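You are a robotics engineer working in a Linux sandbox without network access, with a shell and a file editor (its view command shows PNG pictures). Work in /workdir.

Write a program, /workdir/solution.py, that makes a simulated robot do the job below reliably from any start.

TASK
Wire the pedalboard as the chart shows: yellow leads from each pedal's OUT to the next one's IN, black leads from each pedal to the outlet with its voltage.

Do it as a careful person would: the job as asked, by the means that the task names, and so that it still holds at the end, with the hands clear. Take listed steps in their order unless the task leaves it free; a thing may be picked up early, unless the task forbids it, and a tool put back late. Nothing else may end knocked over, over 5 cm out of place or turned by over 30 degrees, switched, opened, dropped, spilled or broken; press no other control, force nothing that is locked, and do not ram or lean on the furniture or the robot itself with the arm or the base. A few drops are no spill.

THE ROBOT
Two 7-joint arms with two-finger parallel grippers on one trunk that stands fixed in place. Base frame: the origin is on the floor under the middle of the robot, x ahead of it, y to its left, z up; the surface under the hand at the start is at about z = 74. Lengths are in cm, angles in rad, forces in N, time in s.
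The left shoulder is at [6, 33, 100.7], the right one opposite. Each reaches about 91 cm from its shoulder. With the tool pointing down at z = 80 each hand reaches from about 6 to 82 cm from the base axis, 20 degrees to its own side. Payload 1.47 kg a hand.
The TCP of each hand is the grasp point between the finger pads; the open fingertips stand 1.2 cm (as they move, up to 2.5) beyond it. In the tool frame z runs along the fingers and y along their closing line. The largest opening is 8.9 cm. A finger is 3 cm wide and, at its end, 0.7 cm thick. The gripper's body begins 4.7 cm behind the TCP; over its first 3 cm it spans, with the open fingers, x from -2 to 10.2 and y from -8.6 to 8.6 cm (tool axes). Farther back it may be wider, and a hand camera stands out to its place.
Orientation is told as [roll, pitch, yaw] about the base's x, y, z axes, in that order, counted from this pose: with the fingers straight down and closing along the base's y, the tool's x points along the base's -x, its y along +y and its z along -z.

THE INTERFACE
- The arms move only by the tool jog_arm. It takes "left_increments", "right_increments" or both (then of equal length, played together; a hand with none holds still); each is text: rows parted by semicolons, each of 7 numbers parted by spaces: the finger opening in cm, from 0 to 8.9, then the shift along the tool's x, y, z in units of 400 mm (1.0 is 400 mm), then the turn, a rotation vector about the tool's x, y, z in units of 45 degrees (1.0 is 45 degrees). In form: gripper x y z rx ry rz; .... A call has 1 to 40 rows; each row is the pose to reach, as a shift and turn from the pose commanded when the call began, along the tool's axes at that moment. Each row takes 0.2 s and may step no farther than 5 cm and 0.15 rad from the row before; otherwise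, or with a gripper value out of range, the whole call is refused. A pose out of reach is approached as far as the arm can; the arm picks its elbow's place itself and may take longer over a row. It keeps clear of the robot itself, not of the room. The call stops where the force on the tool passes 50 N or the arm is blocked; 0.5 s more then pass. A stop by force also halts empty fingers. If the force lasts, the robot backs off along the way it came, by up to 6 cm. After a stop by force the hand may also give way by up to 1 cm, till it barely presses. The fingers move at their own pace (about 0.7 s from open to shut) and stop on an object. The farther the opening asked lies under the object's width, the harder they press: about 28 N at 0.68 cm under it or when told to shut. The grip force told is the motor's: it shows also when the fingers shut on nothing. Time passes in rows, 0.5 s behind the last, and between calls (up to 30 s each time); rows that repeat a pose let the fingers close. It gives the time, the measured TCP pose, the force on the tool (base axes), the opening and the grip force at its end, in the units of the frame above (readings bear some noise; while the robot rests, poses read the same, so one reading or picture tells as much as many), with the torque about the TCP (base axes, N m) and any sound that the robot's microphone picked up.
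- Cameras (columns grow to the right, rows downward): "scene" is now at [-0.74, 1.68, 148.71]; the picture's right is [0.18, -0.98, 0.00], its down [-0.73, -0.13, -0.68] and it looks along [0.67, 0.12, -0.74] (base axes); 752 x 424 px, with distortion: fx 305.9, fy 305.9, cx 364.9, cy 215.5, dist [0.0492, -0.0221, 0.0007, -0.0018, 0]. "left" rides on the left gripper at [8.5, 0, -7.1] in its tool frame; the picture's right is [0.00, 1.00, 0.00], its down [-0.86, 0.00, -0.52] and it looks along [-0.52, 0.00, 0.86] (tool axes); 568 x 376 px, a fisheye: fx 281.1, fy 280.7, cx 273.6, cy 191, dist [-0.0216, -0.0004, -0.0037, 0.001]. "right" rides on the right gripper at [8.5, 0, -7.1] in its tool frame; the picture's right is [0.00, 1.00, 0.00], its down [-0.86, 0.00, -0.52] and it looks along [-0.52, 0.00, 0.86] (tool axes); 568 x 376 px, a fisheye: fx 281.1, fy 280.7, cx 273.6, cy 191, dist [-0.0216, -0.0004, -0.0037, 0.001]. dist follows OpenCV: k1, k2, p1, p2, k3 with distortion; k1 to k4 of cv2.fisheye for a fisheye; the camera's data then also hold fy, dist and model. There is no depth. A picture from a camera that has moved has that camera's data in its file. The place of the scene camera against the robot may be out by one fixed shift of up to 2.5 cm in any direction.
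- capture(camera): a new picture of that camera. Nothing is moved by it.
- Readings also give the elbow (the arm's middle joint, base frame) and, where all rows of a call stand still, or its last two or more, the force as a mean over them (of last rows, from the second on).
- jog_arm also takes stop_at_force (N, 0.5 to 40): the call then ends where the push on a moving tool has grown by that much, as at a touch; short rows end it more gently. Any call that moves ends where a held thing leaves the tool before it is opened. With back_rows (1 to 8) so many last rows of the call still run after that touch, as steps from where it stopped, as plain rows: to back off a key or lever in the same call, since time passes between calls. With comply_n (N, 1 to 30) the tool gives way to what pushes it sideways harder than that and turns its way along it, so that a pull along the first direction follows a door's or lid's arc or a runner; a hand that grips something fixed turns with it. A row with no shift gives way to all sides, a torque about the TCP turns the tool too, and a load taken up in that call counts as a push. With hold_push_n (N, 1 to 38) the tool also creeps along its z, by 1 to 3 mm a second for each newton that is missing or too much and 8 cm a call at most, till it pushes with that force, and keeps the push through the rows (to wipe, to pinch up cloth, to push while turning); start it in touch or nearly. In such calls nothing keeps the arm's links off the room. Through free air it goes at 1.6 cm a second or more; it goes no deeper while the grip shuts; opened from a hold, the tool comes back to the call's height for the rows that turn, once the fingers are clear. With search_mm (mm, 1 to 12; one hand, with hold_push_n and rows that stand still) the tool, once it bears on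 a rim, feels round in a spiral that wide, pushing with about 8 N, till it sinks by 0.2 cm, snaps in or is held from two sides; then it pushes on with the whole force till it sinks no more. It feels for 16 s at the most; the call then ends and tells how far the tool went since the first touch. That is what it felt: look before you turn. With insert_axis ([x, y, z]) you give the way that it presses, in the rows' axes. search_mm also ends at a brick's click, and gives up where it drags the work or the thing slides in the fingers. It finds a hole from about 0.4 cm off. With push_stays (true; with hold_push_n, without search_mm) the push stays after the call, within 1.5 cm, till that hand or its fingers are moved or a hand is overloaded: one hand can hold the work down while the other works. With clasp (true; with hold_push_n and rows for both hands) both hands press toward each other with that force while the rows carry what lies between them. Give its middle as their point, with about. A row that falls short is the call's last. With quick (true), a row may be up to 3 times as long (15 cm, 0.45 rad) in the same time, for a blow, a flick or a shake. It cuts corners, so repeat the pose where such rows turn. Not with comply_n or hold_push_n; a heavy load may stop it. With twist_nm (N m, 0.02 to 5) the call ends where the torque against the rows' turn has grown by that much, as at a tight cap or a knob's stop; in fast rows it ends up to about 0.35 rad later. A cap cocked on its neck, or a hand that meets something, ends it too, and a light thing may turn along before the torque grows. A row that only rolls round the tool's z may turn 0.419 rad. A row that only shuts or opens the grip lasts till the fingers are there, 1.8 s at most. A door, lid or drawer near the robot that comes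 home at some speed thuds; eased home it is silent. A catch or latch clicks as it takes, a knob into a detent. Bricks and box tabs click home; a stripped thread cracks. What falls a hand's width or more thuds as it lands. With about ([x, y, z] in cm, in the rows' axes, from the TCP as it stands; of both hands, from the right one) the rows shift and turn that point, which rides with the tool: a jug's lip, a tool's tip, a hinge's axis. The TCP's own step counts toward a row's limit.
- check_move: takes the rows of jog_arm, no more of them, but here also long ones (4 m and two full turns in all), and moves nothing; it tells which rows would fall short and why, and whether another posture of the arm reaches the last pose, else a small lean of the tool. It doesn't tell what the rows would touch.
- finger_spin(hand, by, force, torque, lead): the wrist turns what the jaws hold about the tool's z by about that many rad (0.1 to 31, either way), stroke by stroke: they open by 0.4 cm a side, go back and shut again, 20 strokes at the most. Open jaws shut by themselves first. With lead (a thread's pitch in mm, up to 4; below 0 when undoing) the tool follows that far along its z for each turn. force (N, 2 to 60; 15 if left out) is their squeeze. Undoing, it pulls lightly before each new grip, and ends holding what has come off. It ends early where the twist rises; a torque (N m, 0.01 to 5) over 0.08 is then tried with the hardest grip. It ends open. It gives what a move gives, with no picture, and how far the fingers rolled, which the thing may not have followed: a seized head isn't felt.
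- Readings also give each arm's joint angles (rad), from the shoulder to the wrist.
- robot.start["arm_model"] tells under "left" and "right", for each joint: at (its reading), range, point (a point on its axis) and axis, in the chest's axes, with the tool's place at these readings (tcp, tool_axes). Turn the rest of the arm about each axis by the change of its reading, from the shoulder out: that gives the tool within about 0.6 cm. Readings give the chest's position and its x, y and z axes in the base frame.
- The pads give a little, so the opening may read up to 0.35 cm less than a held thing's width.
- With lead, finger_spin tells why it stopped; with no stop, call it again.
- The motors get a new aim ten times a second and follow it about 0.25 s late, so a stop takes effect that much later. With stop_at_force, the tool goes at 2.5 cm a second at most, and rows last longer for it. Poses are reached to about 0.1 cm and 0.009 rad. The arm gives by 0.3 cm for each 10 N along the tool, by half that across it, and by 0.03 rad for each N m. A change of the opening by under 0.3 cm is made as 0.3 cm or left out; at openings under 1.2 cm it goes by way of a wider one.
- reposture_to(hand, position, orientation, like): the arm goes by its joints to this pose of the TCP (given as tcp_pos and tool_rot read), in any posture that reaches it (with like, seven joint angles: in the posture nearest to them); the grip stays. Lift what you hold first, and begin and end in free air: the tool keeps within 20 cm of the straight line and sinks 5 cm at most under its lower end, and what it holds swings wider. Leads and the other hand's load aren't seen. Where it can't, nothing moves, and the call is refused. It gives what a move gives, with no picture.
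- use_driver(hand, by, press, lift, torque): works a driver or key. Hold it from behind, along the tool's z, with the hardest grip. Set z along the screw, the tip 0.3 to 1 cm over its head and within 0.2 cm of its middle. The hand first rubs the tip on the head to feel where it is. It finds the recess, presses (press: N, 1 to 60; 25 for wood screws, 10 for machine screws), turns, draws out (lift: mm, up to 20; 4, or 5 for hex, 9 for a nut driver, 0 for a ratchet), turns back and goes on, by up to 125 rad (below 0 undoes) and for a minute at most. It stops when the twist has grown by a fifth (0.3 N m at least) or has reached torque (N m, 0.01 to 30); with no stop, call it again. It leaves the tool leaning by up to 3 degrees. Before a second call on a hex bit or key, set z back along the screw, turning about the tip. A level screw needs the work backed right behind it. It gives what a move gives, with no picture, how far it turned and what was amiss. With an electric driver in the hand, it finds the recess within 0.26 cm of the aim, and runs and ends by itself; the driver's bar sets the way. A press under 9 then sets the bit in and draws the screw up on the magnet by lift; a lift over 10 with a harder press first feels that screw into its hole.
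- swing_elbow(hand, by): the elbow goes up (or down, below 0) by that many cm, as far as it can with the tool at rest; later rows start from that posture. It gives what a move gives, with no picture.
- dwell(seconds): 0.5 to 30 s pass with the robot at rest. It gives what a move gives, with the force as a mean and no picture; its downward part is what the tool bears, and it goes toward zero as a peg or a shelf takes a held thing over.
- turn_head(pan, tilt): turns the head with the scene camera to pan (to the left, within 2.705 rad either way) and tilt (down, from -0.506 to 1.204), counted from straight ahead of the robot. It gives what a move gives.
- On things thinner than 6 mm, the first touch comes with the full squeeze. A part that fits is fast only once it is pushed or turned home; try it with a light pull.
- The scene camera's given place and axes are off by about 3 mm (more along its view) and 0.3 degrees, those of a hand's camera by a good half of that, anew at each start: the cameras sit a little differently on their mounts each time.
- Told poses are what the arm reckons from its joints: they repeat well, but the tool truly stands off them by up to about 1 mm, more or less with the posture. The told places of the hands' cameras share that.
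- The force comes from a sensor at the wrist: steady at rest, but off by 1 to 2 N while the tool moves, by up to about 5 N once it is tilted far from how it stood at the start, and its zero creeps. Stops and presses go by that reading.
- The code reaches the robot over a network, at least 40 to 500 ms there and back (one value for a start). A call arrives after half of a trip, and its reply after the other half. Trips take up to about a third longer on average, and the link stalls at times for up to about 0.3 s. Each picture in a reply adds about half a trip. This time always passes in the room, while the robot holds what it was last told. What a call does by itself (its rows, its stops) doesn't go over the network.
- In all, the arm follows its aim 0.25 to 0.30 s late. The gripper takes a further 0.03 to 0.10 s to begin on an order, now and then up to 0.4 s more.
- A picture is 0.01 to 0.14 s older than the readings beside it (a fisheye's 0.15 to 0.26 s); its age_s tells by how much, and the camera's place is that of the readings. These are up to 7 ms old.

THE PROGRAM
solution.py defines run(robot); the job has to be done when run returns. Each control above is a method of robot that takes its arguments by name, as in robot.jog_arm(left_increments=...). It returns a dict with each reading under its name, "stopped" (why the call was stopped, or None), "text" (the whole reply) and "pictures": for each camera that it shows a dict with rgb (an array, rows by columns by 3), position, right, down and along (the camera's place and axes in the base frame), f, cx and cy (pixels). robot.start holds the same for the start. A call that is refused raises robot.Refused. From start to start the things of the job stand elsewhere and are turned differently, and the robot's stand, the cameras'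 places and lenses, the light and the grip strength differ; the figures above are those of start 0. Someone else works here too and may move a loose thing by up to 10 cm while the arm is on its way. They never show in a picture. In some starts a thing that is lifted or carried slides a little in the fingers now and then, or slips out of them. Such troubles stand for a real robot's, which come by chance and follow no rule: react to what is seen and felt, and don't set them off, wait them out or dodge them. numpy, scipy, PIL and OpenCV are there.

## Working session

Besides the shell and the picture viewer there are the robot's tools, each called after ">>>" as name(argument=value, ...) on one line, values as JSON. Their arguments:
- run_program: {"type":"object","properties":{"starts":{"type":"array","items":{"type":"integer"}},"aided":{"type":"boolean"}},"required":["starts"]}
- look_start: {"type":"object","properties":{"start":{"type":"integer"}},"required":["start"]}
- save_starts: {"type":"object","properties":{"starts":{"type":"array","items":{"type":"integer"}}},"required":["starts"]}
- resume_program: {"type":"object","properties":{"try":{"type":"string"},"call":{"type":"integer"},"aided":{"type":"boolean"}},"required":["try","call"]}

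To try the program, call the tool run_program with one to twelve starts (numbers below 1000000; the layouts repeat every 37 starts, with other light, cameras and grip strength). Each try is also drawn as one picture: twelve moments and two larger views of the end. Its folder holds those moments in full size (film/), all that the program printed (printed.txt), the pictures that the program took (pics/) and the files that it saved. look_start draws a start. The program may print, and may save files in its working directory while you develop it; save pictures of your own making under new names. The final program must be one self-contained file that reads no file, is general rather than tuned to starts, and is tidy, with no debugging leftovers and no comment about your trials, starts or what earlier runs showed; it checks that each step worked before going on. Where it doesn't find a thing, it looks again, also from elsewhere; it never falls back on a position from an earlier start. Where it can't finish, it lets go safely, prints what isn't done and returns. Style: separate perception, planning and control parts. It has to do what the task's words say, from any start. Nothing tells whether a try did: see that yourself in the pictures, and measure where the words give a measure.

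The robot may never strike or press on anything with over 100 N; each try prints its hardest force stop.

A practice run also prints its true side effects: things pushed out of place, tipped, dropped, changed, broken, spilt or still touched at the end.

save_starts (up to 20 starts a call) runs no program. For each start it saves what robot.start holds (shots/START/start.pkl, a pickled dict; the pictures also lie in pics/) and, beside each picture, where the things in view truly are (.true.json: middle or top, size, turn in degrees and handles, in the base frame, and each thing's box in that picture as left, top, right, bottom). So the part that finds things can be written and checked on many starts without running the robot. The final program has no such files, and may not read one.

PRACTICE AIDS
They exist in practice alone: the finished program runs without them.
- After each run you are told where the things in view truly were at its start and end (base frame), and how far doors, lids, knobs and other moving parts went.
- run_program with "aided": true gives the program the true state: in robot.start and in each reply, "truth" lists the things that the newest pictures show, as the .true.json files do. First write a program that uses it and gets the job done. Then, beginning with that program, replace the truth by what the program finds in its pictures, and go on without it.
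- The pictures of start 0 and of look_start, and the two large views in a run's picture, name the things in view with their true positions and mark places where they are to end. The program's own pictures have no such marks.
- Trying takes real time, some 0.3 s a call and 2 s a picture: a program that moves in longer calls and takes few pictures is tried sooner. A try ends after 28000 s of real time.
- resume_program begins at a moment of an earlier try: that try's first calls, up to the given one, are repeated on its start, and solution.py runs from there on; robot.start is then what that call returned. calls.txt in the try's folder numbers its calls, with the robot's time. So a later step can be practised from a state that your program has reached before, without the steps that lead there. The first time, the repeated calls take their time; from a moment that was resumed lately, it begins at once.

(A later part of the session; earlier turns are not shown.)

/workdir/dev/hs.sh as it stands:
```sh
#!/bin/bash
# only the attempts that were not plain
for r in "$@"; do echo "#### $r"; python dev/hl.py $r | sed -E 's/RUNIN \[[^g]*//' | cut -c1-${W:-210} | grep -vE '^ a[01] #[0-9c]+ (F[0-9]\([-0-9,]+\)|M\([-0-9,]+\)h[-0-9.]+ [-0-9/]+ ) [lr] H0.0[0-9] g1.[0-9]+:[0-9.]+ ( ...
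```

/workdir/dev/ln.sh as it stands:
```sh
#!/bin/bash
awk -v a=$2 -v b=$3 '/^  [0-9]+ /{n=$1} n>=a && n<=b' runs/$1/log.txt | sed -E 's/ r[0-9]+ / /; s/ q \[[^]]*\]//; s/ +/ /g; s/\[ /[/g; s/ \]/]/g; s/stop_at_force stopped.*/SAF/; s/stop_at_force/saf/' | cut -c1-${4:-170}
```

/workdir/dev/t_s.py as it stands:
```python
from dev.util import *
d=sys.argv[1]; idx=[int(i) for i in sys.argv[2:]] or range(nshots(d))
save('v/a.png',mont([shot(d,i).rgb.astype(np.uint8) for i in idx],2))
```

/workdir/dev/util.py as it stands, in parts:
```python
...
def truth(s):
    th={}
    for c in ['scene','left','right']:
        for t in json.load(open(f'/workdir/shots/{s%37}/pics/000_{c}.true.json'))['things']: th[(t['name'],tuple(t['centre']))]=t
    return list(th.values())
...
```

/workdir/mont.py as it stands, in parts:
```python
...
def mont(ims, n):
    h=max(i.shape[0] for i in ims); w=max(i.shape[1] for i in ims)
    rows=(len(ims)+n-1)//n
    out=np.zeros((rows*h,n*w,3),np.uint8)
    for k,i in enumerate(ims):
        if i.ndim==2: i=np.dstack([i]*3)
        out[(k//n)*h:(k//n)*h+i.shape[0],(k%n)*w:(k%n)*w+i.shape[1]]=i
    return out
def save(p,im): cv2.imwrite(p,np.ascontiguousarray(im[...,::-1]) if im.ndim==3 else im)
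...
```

View /workdir/v/b.png

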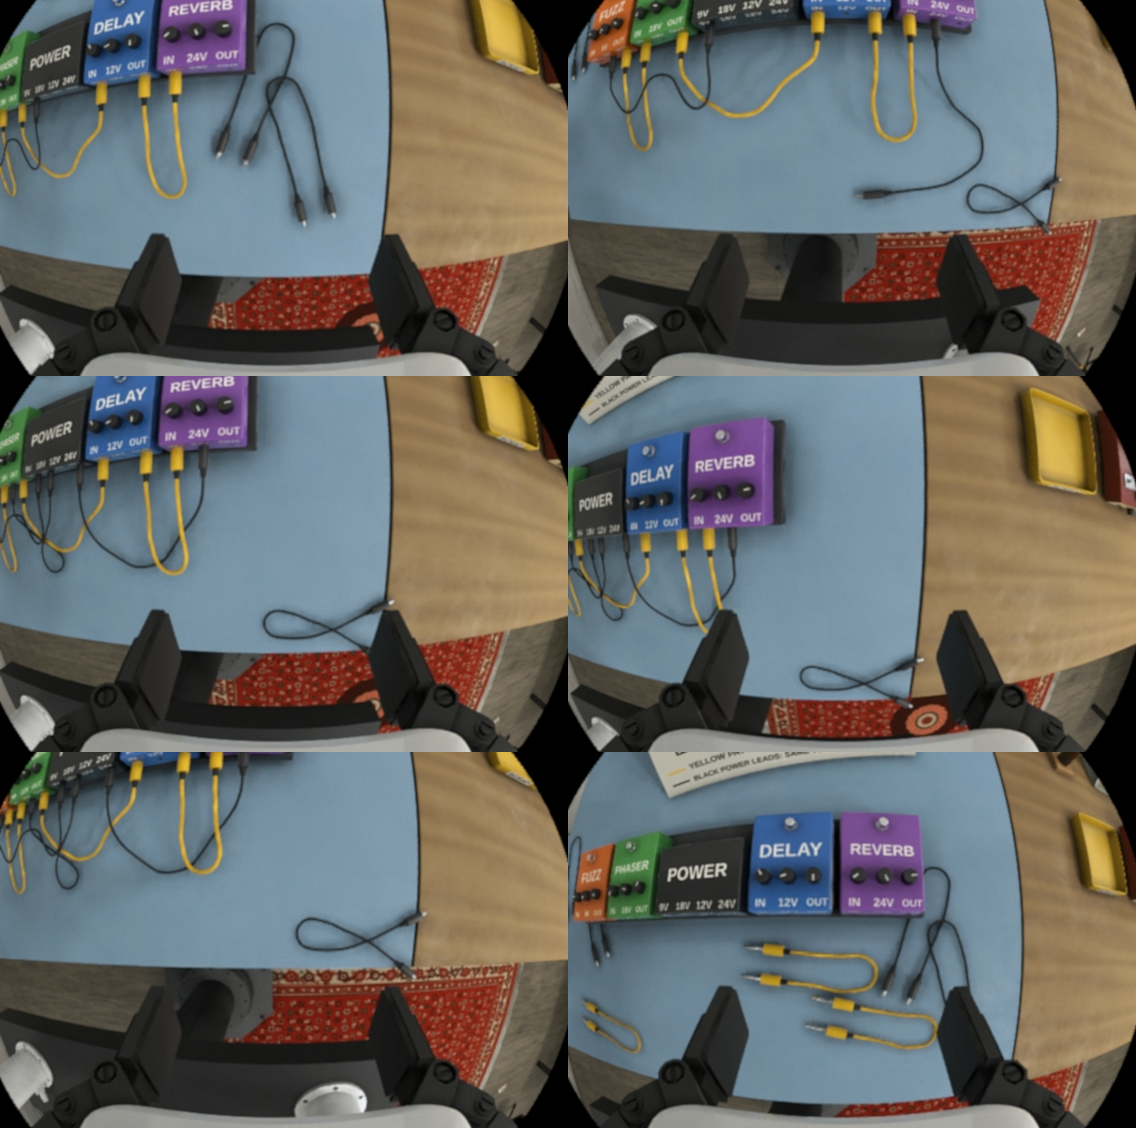

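View /workdir/v/a.png

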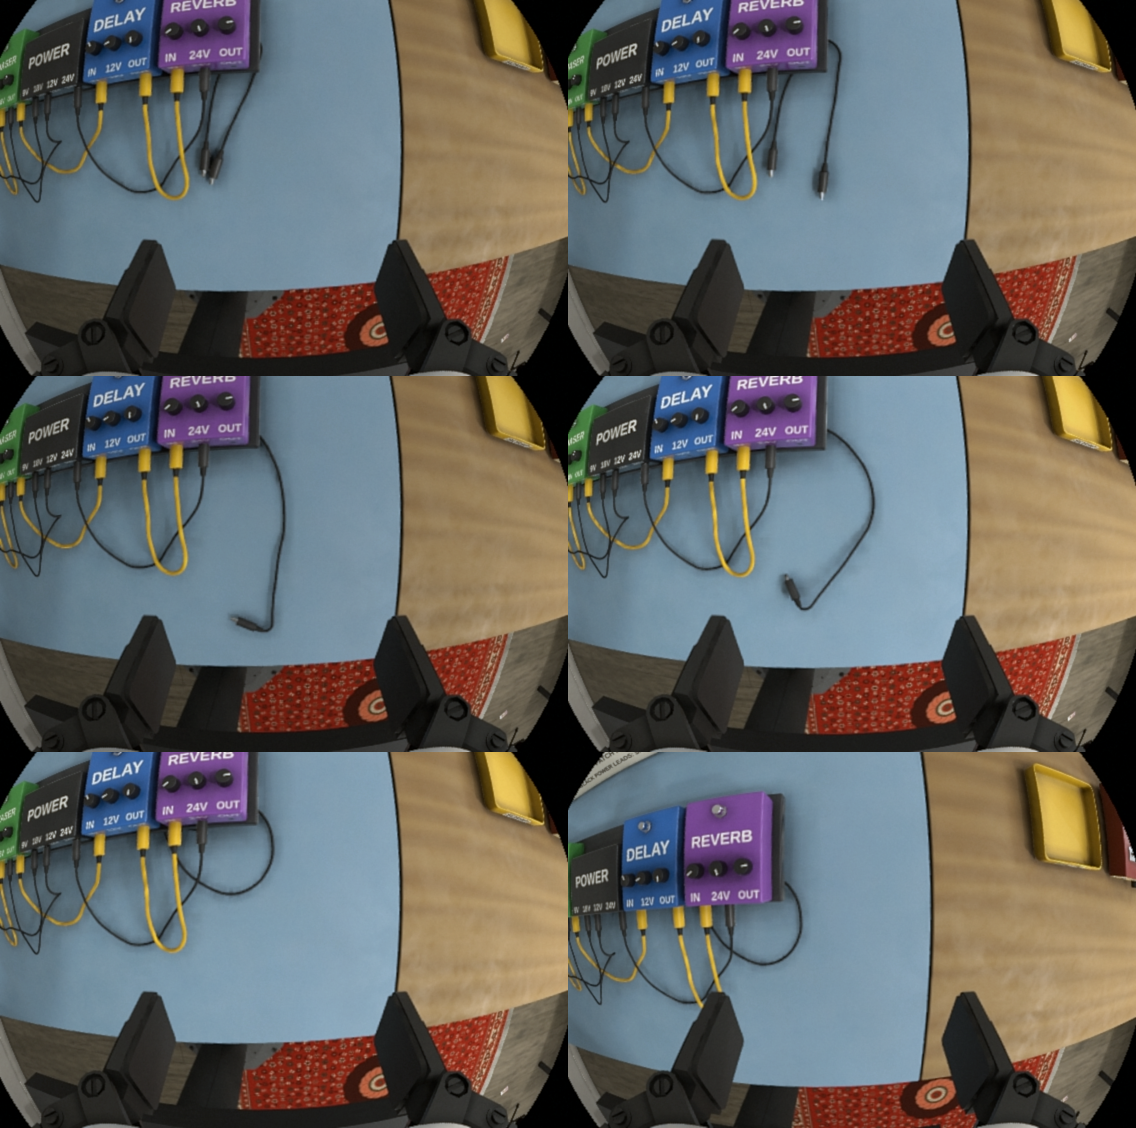

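```bash
cd /workdir && dev/ln.sh 035_start147 518 575 150 | cut -c1-170 | grep -v PUSH | head -70
```

```text
 519 r jog15 t1008 [54.08 -18.59 84.08] err [-0.03 0.03 0.08] h3.05/3.05 tilt0.096 F [-0.3 1. 0.7] gap 1.19 saf 
CARRY hoist True
 520 r jog40 t1014 [49.01 -18.35 88.47] err [0.45 -0.01 -9.3] h3.05/3.05 tilt0.101 F [0. 1. 0.5] gap 1.19 SAF
HAUL
 521 r jog37 t1017 [43.3 -18.05 88.52] err [12.26 -0.52 -0.48] h2.06/-0.05 tilt0.105 F [0.9 1. 0.2] gap 1.19 SAF
 522 r jog40 t1019 [43.8 -18.14 90.59] err [-3.13 0.08 -17.53] h2.06/2.06 tilt0.106 F [1.8 1. -0.7] gap 1.19 SAF
SETDOWN [-22. -28.]
 523 r jog28 t1025 [43.28 -18.19 85.25] err [0.51 0.1 0.25] h0.56/-0.05 tilt0.107 F [2.2 1.2 0.1] gap 1.19 SAF
 524 r jog3 t1026 [43.2 -18.17 78.68] err [-0.08 0.02 -0.08] h0.56/0.56 tilt0.103 F [-0.4 0.9 0.9] gap 1.19 
 525 r jog4 t1028 [43.27 -18.25 76.79] err [-0.01 -0.06 0.03] h0.55/0.56 tilt0.103 F [-0.6 1.1 1.1] gap 1.19 saf 
 526 r jog1 t1029 [43.31 -18.22 76.82] err [0.04 0.03 0.03] h0.55/0.55 tilt0.105 F [-0.4 1. 1.] gap 1.87 
 527 r jog3 t1030 [43.22 -18.2 86.52] err [-0.09 0.02 0.02] h0.55/0.55 tilt0.105 F [-0.2 1.1 0.8] gap 1.87 
 528 r jog4 t1032 [43.34 -18.3 92.99] err [0.03 -0.08 -0.01] h0.55/0.55 tilt0.108 F [-0.3 1.2 0.9] gap 8.84 
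 529 r travel0 t1034 [35.94 -52.01 103.73] err [-0.06 -0.01 0.03] h-0.50/-0.50 tilt0.199 F [-0.5 1.4 1.] gap 8.84 
 530 l travel0 t1036 [52. 30.04 100.02] err [0. 0.04 0.02] h0.01/0.00 tilt0.551 F [0.4 -0.9 0.6] gap 8.87 
 [shot 75 call 531]
 532 l travel0 t1039 [36.09 51.97 103.71] err [0.09 -0.03 0.01] h0.50/0.50 tilt0.200 F [0.2 -0.8 0.1] gap 8.87 
 533 r travel0 t1041 [52.02 -14.87 100.05] err [0.02 0.13 0.05] h-0.00/0.00 tilt0.554 F [-0.5 1. 1.5] gap 8.84 
 [shot 76 call 534]
BOARD [67.3 8.49 -4.33] -0.03
BOARD [67.26 8.42 -4.01] -0.59
LINK ('DELAY 12V', 'POWER 12V') attempt 6 empty ['DELAY 12V', 'POWER 12V']
 535 r travel0 t1042 [53.06 -21.04 99.51] err [-0. -0.01 0.01] h-0.04/-0.04 tilt0.326 F [-0.7 1.1 1.3] gap 8.84 
 [shot 77 call 536]
FIRST 1 [-22.42 -26.52] 1.15 twin None cost 7.50 ('right', 'DELAY 12V', np.float64(0.0), np.True_) [7.5]
 537 r travel0 t1046 [43.34 -18.18 93.03] err [0.03 -0. 0.03] h1.14/1.15 tilt0.101 F [-0.4 1. 1.1] gap 8.84 
 538 r jog3 t1047 [43.23 -18.22 83.5] err [-0.08 -0.04 0.] h1.14/1.15 tilt0.098 F [-0.3 1.1 1.4] gap 2.75 
 [shot 78 call 539]
HOVER (array([0.08, 0.08, 0.]), np.float64(-0.07), np.float32(0.93)) (np.float64(0.0), 2.4, 0.1)
 RUNIN [[0.03, 0.0, 0.0], [0.03, 2.4, 0.0], [0.05, 3.8, 0.0]]
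 540 r jog3 t1049 [43.27 -17.99 78.63] err [0.03 0.03 -0.04] h1.08/1.08 tilt0.098 F [-0.5 0.9 1.2] gap 2.35 
 541 r jog4 t1050 [43.24 -17.99 76.69] err [-0. 0.03 0.02] h1.07/1.08 tilt0.097 F [-0.7 0.8 1.] gap 2.35 saf 
 542 r jog1 t1051 [43.23 -17.96 76.71] err [-0.01 0.03 0.02] h1.07/1.07 tilt0.101 F [-0.6 1.1 1.2] gap 1.19 
 [shot 79 call 543]
HOLD 1.19 [2.13 0.02 2.34] [0.15 0.08]
 544 r jog15 t1055 [43.2 -17.99 84.03] err [-0.03 -0.03 0.03] h1.07/1.07 tilt0.101 F [-0.4 0.8 0.7] gap 1.19 saf 
CARRY hoist True
 545 r jog40 t1060 [44.47 -18.06 90.95] err [-1.83 0.05 -11.74] h1.08/1.07 tilt0.106 F [2.6 1.2 -1.] gap 1.19 SAF
HAUL
 546 r jog31 t1062 [43.38 -17.96 89.08] err [12.19 -0.43 0.08] h0.96/-0.04 tilt0.110 F [0.3 1.1 0.4] gap 1.19 SAF
 547 r jog40 t1064 [44.07 -18.01 91.01] err [-3.07 0.1 -17.62] h0.95/0.96 tilt0.108 F [3.5 1.4 -1.6] gap 1.19 SAF
SETDOWN [-17. -26.]
 548 r jog22 t1069 [47.72 -16.78 85.06] err [-0.3 0.02 0.06] h-0.03/-0.04 tilt0.100 F [-0.6 1. 0.8] gap 1.19 saf 
 549 r jog3 t1070 [47.7 -16.83 78.81] err [-0.02 -0.05 0.] h-0.03/-0.03 tilt0.100 F [-0.6 0.9 1.1] gap 1.19 
 550 r jog5 t1072 [47.69 -16.76 76.82] err [-0.03 0.02 0.01] h-0.03/-0.03 tilt0.100 F [-0.3 0.9 1.1] gap 1.19 saf 
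 551 r jog1 t1073 [47.78 -16.76 76.84] err [0.09 0. 0.02] h-0.03/-0.03 tilt0.098 F [-0.4 1. 1.] gap 1.87 
 552 r jog3 t1075 [47.71 -16.82 86.47] err [-0.07 -0.06 -0.03] h-0.03/-0.03 tilt0.098 F [-0.3 1. 1.] gap 1.87 
 553 r jog4 t1076 [47.73 -16.78 93.01] err [-0.05 -0.02 0.01] h-0.04/-0.03 tilt0.098 F [-0.5 1.1 1.1] gap 8.84 
 554 r travel0 t1079 [36.04 -51.95 103.75] err [0.04 0.05 0.05] h-0.50/-0.50 tilt0.203 F [-0.6 1.1 1.3] gap 8.84 
 555 l travel0 t1081 [52.04 29.96 99.97] err [0.04 -0.04 -0.03] h0.00/0.00 tilt0.546 F [0.4 -0.7 0.7] gap 8.87 
 [shot 80 call 556]
 557 l travel0 t1083 [36.01 52.03 103.74] err [0.01 0.03 0.04] h0.50/0.50 tilt0.204 F [0.5 -0.9 -0.1] gap 8.87 
 558 r travel0 t1086 [52. -15.04 99.99] err [0. -0.04 -0.01] h0.00/0.00 tilt0.548 F [-0.5 1.3 1.4] gap 8.84 
 [shot 81 call 559]
BOARD [67.32 8.44 -4.26] -0.08
BOARD [67.25 8.34 -3.95] -0.42
LINK ('DELAY 12V', 'POWER 12V') attempt 7 empty ['DELAY 12V', 'POWER 12V']
 560 r travel0 t1088 [53.09 -21.13 99.5] err [0.02 -0.01 0.] h-0.04/-0.04 tilt0.334 F [-0.6 1.2 1.2] gap 8.84 
 [shot 82 call 561]
 562 r travel0 t1090 [61.86 -26.45 99.51] err [-0. 0.02 0.01] h-0.04/-0.04 tilt0.328 F [-0.9 1.1 1.1] gap 8.84 
 [shot 83 call 563]
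FIRST 1 [-17.62 -23.61] 0.22 twin None cost 7.01 ('right', 'DELAY 12V', np.float64(0.0), np.True_) [7.0]
 564 r travel0 t1094 [47.65 -14.64 93.04] err [0.07 -0.06 0.04] h0.22/0.22 tilt0.101 F [-0.6 0.9 0.9] gap 8.84 
 565 r jog3 t1095 [47.55 -14.54 83.47] err [-0.03 0.04 -0.03] h0.22/0.22 tilt0.096 F [-0.6 1.1 1.] gap 2.75 
 [shot 84 call 566]
HOVER (array([-0.07, -0.1 , 0.]), np.float64(0.16), np.float32(0.73)) (np.float64(0.025210084033613446), 2.4, 0.1)
 RUNIN [[0.03, 0.0, 0.03], [0.14, 2.4, 0.08], [0.1, 3.8, 0.01]]
 567 r jog4 t1097 [47.43 -15.39 78.61] err [0.04 -0.03 -0.06] h0.38/0.38 tilt0.102 F [-0.5 1. 1.4] gap 2.35 
 568 r jog4 t1099 [47.45 -15.36 76.91] err [0.06 -0. 0.24] h0.38/0.38 tilt0.103 F [-2.1 0.6 5.] gap 2.35 saf 
 569 r jog1 t1100 [47.53 -15.43 76.91] err [0.08 -0.07 0.] h0.38/0.38 tilt0.105 F [-0.5 -0.8 5.] gap 1.16 
```

```bash
cd /workdir && W=170 dev/hs.sh 035_start136 035_start135
```

```text
#### 035_start136
 #0c3 ORDER 6 [('FUZZ OUT', 28), ('PHASER OUT', -1), ('DELAY OUT',
== PHASER OUT, DELAY IN
 a1 #15c110 M(-4,1)h-0.5 2/23  nograsp TUG(-8,3>-13,-1)
 a2 #17c122 M(-10,-4)h-1.2 2/24  r H0.00 g1.41:2.30 g1.41:2.37 SNAP
== FUZZ 9V, POWER 9V
 a0 #29c225 F4(-9,23) l H0.00 g1.20:2.22 hoist HAUL SETDOWN [-20. 24.]
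 a2 #38c283 M(-21,16)h-1.1 7/14 M(-22,33)h2.6 10/12  l H0.00 g1.20:2.04 g1.20:1.94 SNAP
== REVERB 24V, POWER 24V
 a0 #43c319 F4(-10,-24) r H0.00 g1.20:2.31 hoist LANDING [-19. 4.] SETDOWN [-14. -29.]
 a2 #52c385 M(-17,-8)h1.3 1/9  r H0.09 
 a3 #54c392 M(-17,-8)h1.3 2/13  r H0.09 g1.20:2.46 g1.20:2.38 nosnap search SNAP
== PHASER 18V, POWER 18V
 a0 #58c433 F2(-23,-2)notwin l H0.00 g1.20:2.08 g1.20:2.02 SNAP
== DELAY 12V, POWER 12V
 a0 #68c501 F1(-21,17)notwin r H0.00 g1.20:2.10 hoist LANDING [-19. -38.] g1.17:2.15 SNAP
 a1 #75c548 M(-17,-28)h-1.0 2/23  r H0.00 g1.20:2.17 g1.20:2.26 NOBOARD SETDOWN [-16. -3.]
 a2 #81c573 M(-16,-4)h0.0 4/21  r H0.13 g1.20:1.19
 a3 #84c586 M(-17,-4)h0.1 4/21  r H0.12 g1.20:1.42
 a4 #87c599 M(-17,-4)h0.1 4/21  r TUG(-23,-4>-15,-23)
 a5 #89c612 M(-12,-21)h0.6 9/14  r H0.20 
 a6 #91c619 M(-12,-21)h0.6 8/17  r H0.22 g1.20:1.79 g1.20:1.77 SNAP NOT SEATED [('POWER 9V', Kind(name='power', pin=1.0, pin_rad NOT SEATED [('POWER 9V', Kind(name='power
== FUZZ 9V, POWER 9V
 a0 #99c669 M(-1,1)h0.0 11/13  nograsp TUG(-10,13>-15,18) SHIFT None
 a1 #101c676 M(-1,1)h0.0 10/15  nograsp TUG(-9,9>-20,19)
 a2 #104c685 M(-1,1)h0.0 10/14  nograsp TUG(-10,13>-17,22) SHIFT None
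 a3 #106c692 M(-1,1)h0.0 10/10  nograsp TUG(-9,10>-17,14)
 a4 #108c699 M(-1,1)h0.0 10/14  nograsp TUG(-8,9>-20,19)
 a5 #110c706 M(-1,1)h0.0 11/14  nograsp TUG(-11,13>-15,18)
 a6 #113c720 M(-1,1)h-0.1 9/15  nograsp TUG(-9,14>-17,22) SHIFT None
 a7 #115c728 ANEW FUZZ 9V True POP@738 g1.20:2.35 hoist HAUL SETDOWN [-24.33 22.15]
 a8 #119c762 F2(-25,22) l H0.00 g1.20:1.71
 a9 #122c775 F2(-25,22) l H0.00 g1.20:2.07 g1.20:1.91 SNAP
 a10 #126c808 M(-1,1)h-0.1 22/3 M- M(-6,8)h-1.7 30/-6 M(-8,-8)h-0.3 34/-3  nograsp TUGNone
 a11 #130c816 M(-1,1)h-0.1 21/-7 M- M(-1,4)h-0.3 21/-4 M(-8,-8)h-0.3 32/-2  nograsp TUGNone
 a12 #134c824 M(-1,1)h-0.1 21/-7 M- M(-1,4)h-0.3 22/-4 M(-8,-8)h-0.3 1457/-1  r Hnone
 a13 #139c839 M(-1,1)h-0.1 21/4 M- M(-1,4)h-0.3 22/-6 M(-8,-8)h-0.4 32/-3  nograsp TUGNone
 a14 #143c848 ANEW FUZZ 9V True POP@858 g1.20:2.37 hoist HAUL SETDOWN [-24.1 21.95]
 a15 #147c882 F2(-24,22) l H0.02 g1.20:1.29
 a0 #153c909 F2(-25,21) l TUG(-25,21>-21,24)
 a1 #155c921 F2(-22,21)notwin l H0.06 g1.20:2.64 g1.20:NO
 a2 #159c936 F2(-8,28)notwin l H0.00 g1.20:1.99 hoist HAUL SETDOWN [-21. 27.]
 a3 #164c961 F2(-21,27)notwin l H0.00 g1.20:2.40 g1.20:2.37 SNAP
 a4 #168c992 M(-1,1)h-0.1 6/9 M- M(-8,-7)h0.0 35/-10 M(-8,-8)h-0.5 28/-3  nograsp TUG(-9,11>-18,22)
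 a5 #173c1005 M(-1,1)h-0.1 6/9 M- M(-1,4)h0.2 14/1 M(-1,2)h-0.2 8/-1  nograsp TUG(-9,11>-15,17)
 a6 #178c1020 M(-1,1)h-0.1 6/9 M- M(-1,4)h-0.4 11/4 M(-1,2)h-0.2 8/-0  nograsp TUG(-9,11>-18,22)
 a7 #183c1035 M(-1,1)h-0.1 7/8 M- M(-8,-7)h0.1 37/-10 M(-1,2)h-0.2 9/-1  nograsp TUG(-9,10>-17,27)
 a8 #188c1048 M(-1,1)h-0.1 6/9 M- M(-1,4)h-0.4 12/6 M(-1,2)h-0.3 9/-2  nograsp TUG(-9,10>-17,27)
 a9 #193c1061 M(-1,1)h-0.1 6/8 M- M(-1,4)h-0.3 11/7 M(-8,-8)h-0.3 32/-3  nograsp TUG(-10,14>-12,26)
 a10 #199c1081 M(-1,1)h-0.2 7/8 M(-8,5)h-1.5 16/1 M(-1,4)h-0.4 12/4 M(-8,-9)h-0.3 33/-1  nograsp TUG(-9,9>-12,14)
 a11 #205c1097 ANEW FUZZ 9V True POP@1107 g0.27:NO NOT SEATED [('FUZZ 9V', Kind(name='power', pin=1.0, pin_radi NOT SEATED [('FUZZ 9V', Kind(name='power', pin=1.0, pin_ra
 a12 #211c1133 F2(-4,23) l H0.25 
 a13 #213c1140 F2(-4,23) l H0.24 g1.17:2.44 hoist HAUL STOP@1152[ the held thing left the tool;] THUD@1152 SETDOWN [-24. 24.]
 a14 #218c1166 F2(-23,22)notwin l H0.00 g1.20:2.31 g1.20:2.26 SNAP
 a15 #222c1197 M(-1,1)h-0.1 6/8 M- M(-1,6)h0.4 10/7 M(-1,2)h-0.3 8/-0  nograsp TUG(-10,14>-13,20) END
#### 035_start135
 #0c3 ORDER 6 [('FUZZ OUT', 17), ('PHASER OUT', -5), ('DELAY OUT',
== DELAY OUT, REVERB IN
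 a1 #23c183 M(-3,-22)h-0.4 3/22  nograsp TUG(-9,-18>-13,-26)
 a2 #25c195 M(-8,-24)h-0.9 2/23  r H0.00 g1.41:2.16 g1.41:2.23 SNAP
== FUZZ 9V, POWER 9V
 a0 #29c229 F4(-6,26) nograsp TUG(-6,26>-10,23)
 a2 #35c280 M- M- M- M-  nograsp TUG(-21,17>-21,18)
 a3 #40c298 M- M- M- M-  nograsp TUG(-20,19>-20,25)
 a4 #45c316 M- M- M- M-  nograsp TUG(-21,25>-17,15)
 a5 #50c334 M- M- M- M-  nograsp TUG(-17,18>-19,21)
 a6 #55c352 M- M- M- M-  nograsp TUG(-23,18>-14,10)
 a7 #60c370 M- M- M- M-  nograsp TUG(-22,11>-20,31)
 a8 #65c389 M- M- M- M-  nograsp TUG(-13,22>-15,22)
 a9 #71c410 ANEW FUZZ 9V True STOP@420[ the held thing left the tool;] g0.00:NO nosnap
 a10 #74c448 M- M- M- M-  nograsp TUG(-19,25>-12,13)
 a11 #79c466 M- M- M- M-  nograsp TUG(-13,17>-14,18)
 a12 #85c486 M- M- M- M-  nograsp TUG(-22,14>-20,30)
 a13 #90c504 M- M- M- M-  nograsp TUG(-20,22>-20,25)
 a14 #96c524 M- M- M- M-  nograsp TUG(-22,29>-19,11)
 a15 #101c543 M- M- M- M-  nograsp TUG(-19,13>-20,18)
== DELAY 12V, POWER 12V
 a0 #122c699 F2(-4,-34) r H0.27 
 a1 #124c706 F2(-4,-34) r H0.26 
 a2 #126c715 F2(-5,-34) r TUG(-3,-34>-8,-38)
 a3 #128c727 F2(-10,-38) r H0.00 g1.22:2.11 hoist LANDING [-18. -39.] g1.22:2.18 SNAP
 a4 #132c765 M(-18,-32)h-2.4 4/20  r H0.00 g1.22:2.15 g1.22:2.26 NOBOARD SETDOWN [-17. -3.]
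 a5 #138c790 M(-18,-2)h0.9 9/16  l H0.00 g1.22:2.05 g1.22:2.01 SNAP
== FUZZ 9V, POWER 9V
 a0 #145c835 M- M- M- M-  nograsp TUG(-15,20>-16,24)
 a1 #150c853 M- M- M- M-  nograsp TUG(-22,24>-15,30)
 a2 #155c871 M(-20,34)h-2.9 4/21  l H0.00 g1.22:1.98 g1.22:1.98 SNAP END
```

```bash
cd /workdir && python -m dev.t_c -5,49 035s135:31 35 40 45 50 55 60 65 74 79 85 90 96 101 145 155
```

```text
(no output)
```

View /workdir/v/a.png

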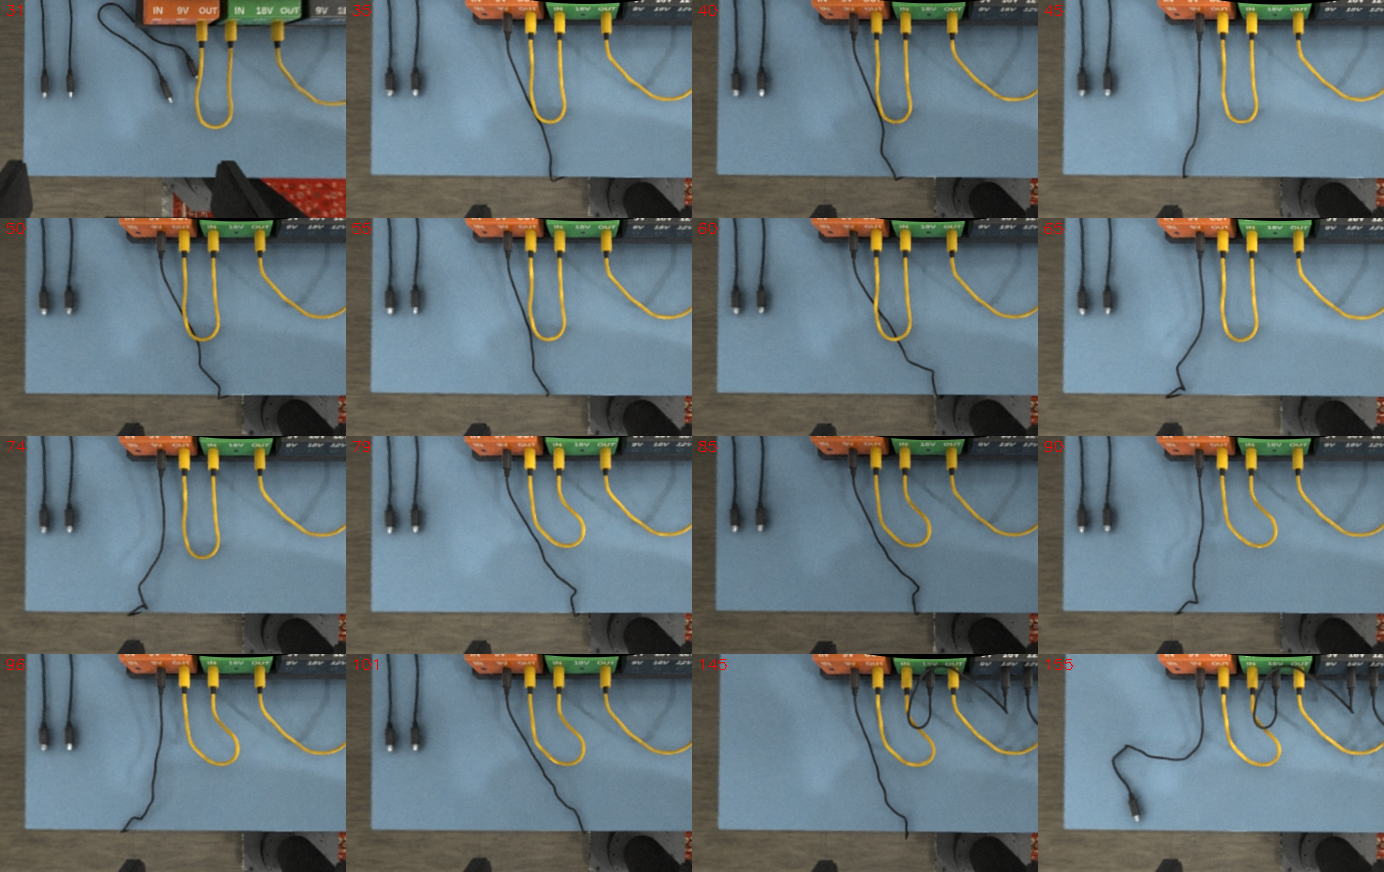

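```bash
cd /workdir && grep -n -B9 -m2 'NOT SEATED' runs/035_start136/log.txt | cut -c1-130 | grep -E 'shot|BOARD|NOT'; for r in runs/02[4-9]_start* runs/03[15]_start*; do n=$(basename $r); python dev/hl.py $n 2>/dev/null | sed -E 's/RUNIN \[[^g]*//' | grep HAUL | cut -c1-110 | sed "s/^/$n/"; done | grep -v 035_start136; python -m dev.t_s 035_start136 95 96 97 43 80 137
```

```text
950-  [shot 95 call 654]
951-BOARD [67.9   2.94  0.14] 0.39
955-  [shot 96 call 658]
956-BOARD [67.86  3.05 -0.19] 0.47
957:NOT SEATED [('POWER 9V', Kind(name='power', pin=1.0, pin_radius=0.275, radius=0.6, cord=32.0, cord_radius=0.18))]
960-  [shot 97 call 661]
961-BOARD [67.87  3.05 -0.13] 0.44
962:NOT SEATED [('POWER 9V', Kind(name='power', pin=1.0, pin_radius=0.275, radius=0.6, cord=32.0, cord_radius=0.18))]
024_start1 #0c3 PLUG [-11.36 23.31] -2.52 1.00 True H0.03 g1.22:2.10 HAUL 0.00 [27.7 28.11 89. ] True LIFT True TRUTH hi
024_start24 #0c3 PLUG [-8.88 38.29] -3.11 -1.00 False H0.00 g1.20:2.07 HAUL 0.00 [15.56 51.54 89. ] True LIFT True TRUTH 
024_start26 #0c3 PLUG [-8.27 26.35] 2.85 -1.00 True H0.00 g1.20:2.12 HAUL 0.50 [23.72 22.11 89. ] False LIFT True TRUTH h
024_start7 #0c3 PLUG [-10.06 20.71] -2.96 -1.00 True H0.00 g1.20:2.11 HAUL 0.00 [37.75 37.05 89. ] True LIFT True TRUTH 
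027_start85 a0 #27c212 F3(-12,23)notwin l H0.00 g1.20:2.11 hoist HAUL LANDING [-19. -4.] g1.20:2.11 SNAP
028_start19 a2 #31c233 F4(-13,27) l H0.00 g1.20:2.23 hoist HAUL LANDING [-19. -4.] g1.20:2.21 SNAP
028_start31 a0 #45c329 F4(-9,-29) r H0.00 g1.20:2.06 hoist HAUL LANDING [-19. 4.] g1.20:2.05 SNAP
028_start34 a0 #37c272 F4(-12,28) l H0.00 g1.20:2.07 hoist HAUL SETDOWN [-20. 28.]
028_start36 a0 #35c280 F4(-12,-23) r H0.00 g1.19:2.10 hoist HAUL SETDOWN [-21. -23.]
028_start36 a0 #56c443 F1(-21,-23)notwin r H0.00 g1.19:2.02 hoist HAUL SETDOWN [-16. -23.]
028_start36 a1 #61c468 F1(-17,-23)notwin r H0.06 g1.19:1.88 hoist HAUL LANDING [-19. -38.] g1.19:1.87 SNAP
029_start25 a0 #29c222 F4(-10,23) l H0.00 g1.18:2.15 hoist HAUL LANDING [-19. -4.] g1.18:2.04 SNAP
029_start29 a0 #70c492 F4(-7,-30) r H0.04 g1.20:2.29 hoist HAUL LANDING [-19. 5.] g1.20:2.09 SNAP
029_start30 a0 #121c669 F3(-16,3) l H0.00 g1.19:2.14 hoist HAUL SETDOWN [-23. 4.]
031_start39 a0 #35c291 F4(-9,-21) r H0.01 g1.20:2.27 hoist HAUL LANDING [-19. 4.] g1.20:2.18 SNAP
031_start47 a0 #50c387 F4(-10,-24) r H0.00 g1.20:2.03 hoist HAUL SETDOWN [-18. -24.]
035_start147 a5 #72c511 F2(-13,-28) r H0.04 g1.19:2.34 hoist HAUL SETDOWN [-22. -28.]
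035_start147 a6 #77c536 F1(-22,-27)notwin r H0.00 g1.19:2.28 hoist HAUL SETDOWN [-17. -26.]
035_start155 a0 #27c209 F4(-11,25) l H0.00 g1.20:1.98 hoist HAUL LANDING [-19. -4.] g1.20:1.85 SNAP
035_start155 a2 #56c442 F2(-11,-23) r H0.00 g1.20:2.00 hoist HAUL LANDING [-19. -38.] g1.20:1.73 nosnap search nosnap SETD
```

View /workdir/v/a.png

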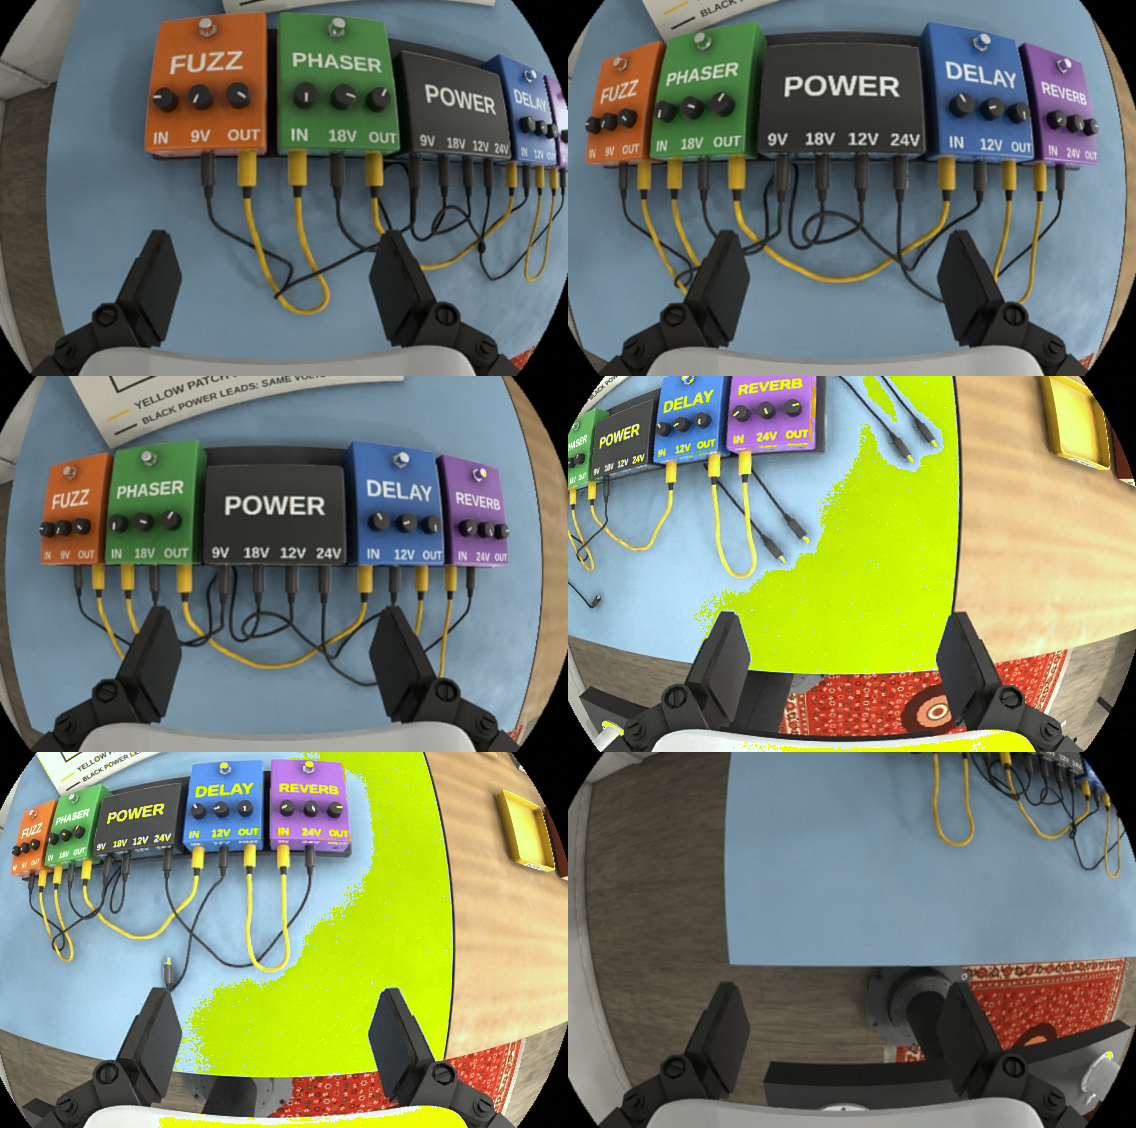

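```bash
cd /workdir && sed -i 's/shot(d,i).rgb.astype/np.clip(shot(d,i).rgb,0,255).astype/' dev/t_s.py && python - <<'E'
from dev.util import *
import collections
c=collections.defaultdict(list)
for s in range(37):
    for t in truth(s): c[t['name']].append((t['centre'],t.get('size')))
for k,v in c.items(): print(k,len(v),np.min([x[0] for x in v],0),np.max([x[0] for x in v],0),v[0][1])
ims=[cv2.resize(cv2.imread(f'shots/{s}/pics/000_scene.png')[...,::-1],None,fx=0.5,fy=0.5,interpolation=cv2.INTER_AREA) for s in range(0,37,3)[:12]]
save('v/a.png',mont(ims,4))
E
```

```text
patch lead 111 [ 31.2 -28.7  74.3] [63.9 37.4 74.6] None
patch plug 222 [ 29.8 -20.   74.7] [66.1 46.2 74.8] [1.4, 1.4, 6.6]
power lead 111 [ 47.2 -29.6  74.1] [79.7 60.  78.7] None
power plug 148 [37.3 22.  74.6] [72.9 59.4 74.6] [1.2, 1.2, 4.6]
```

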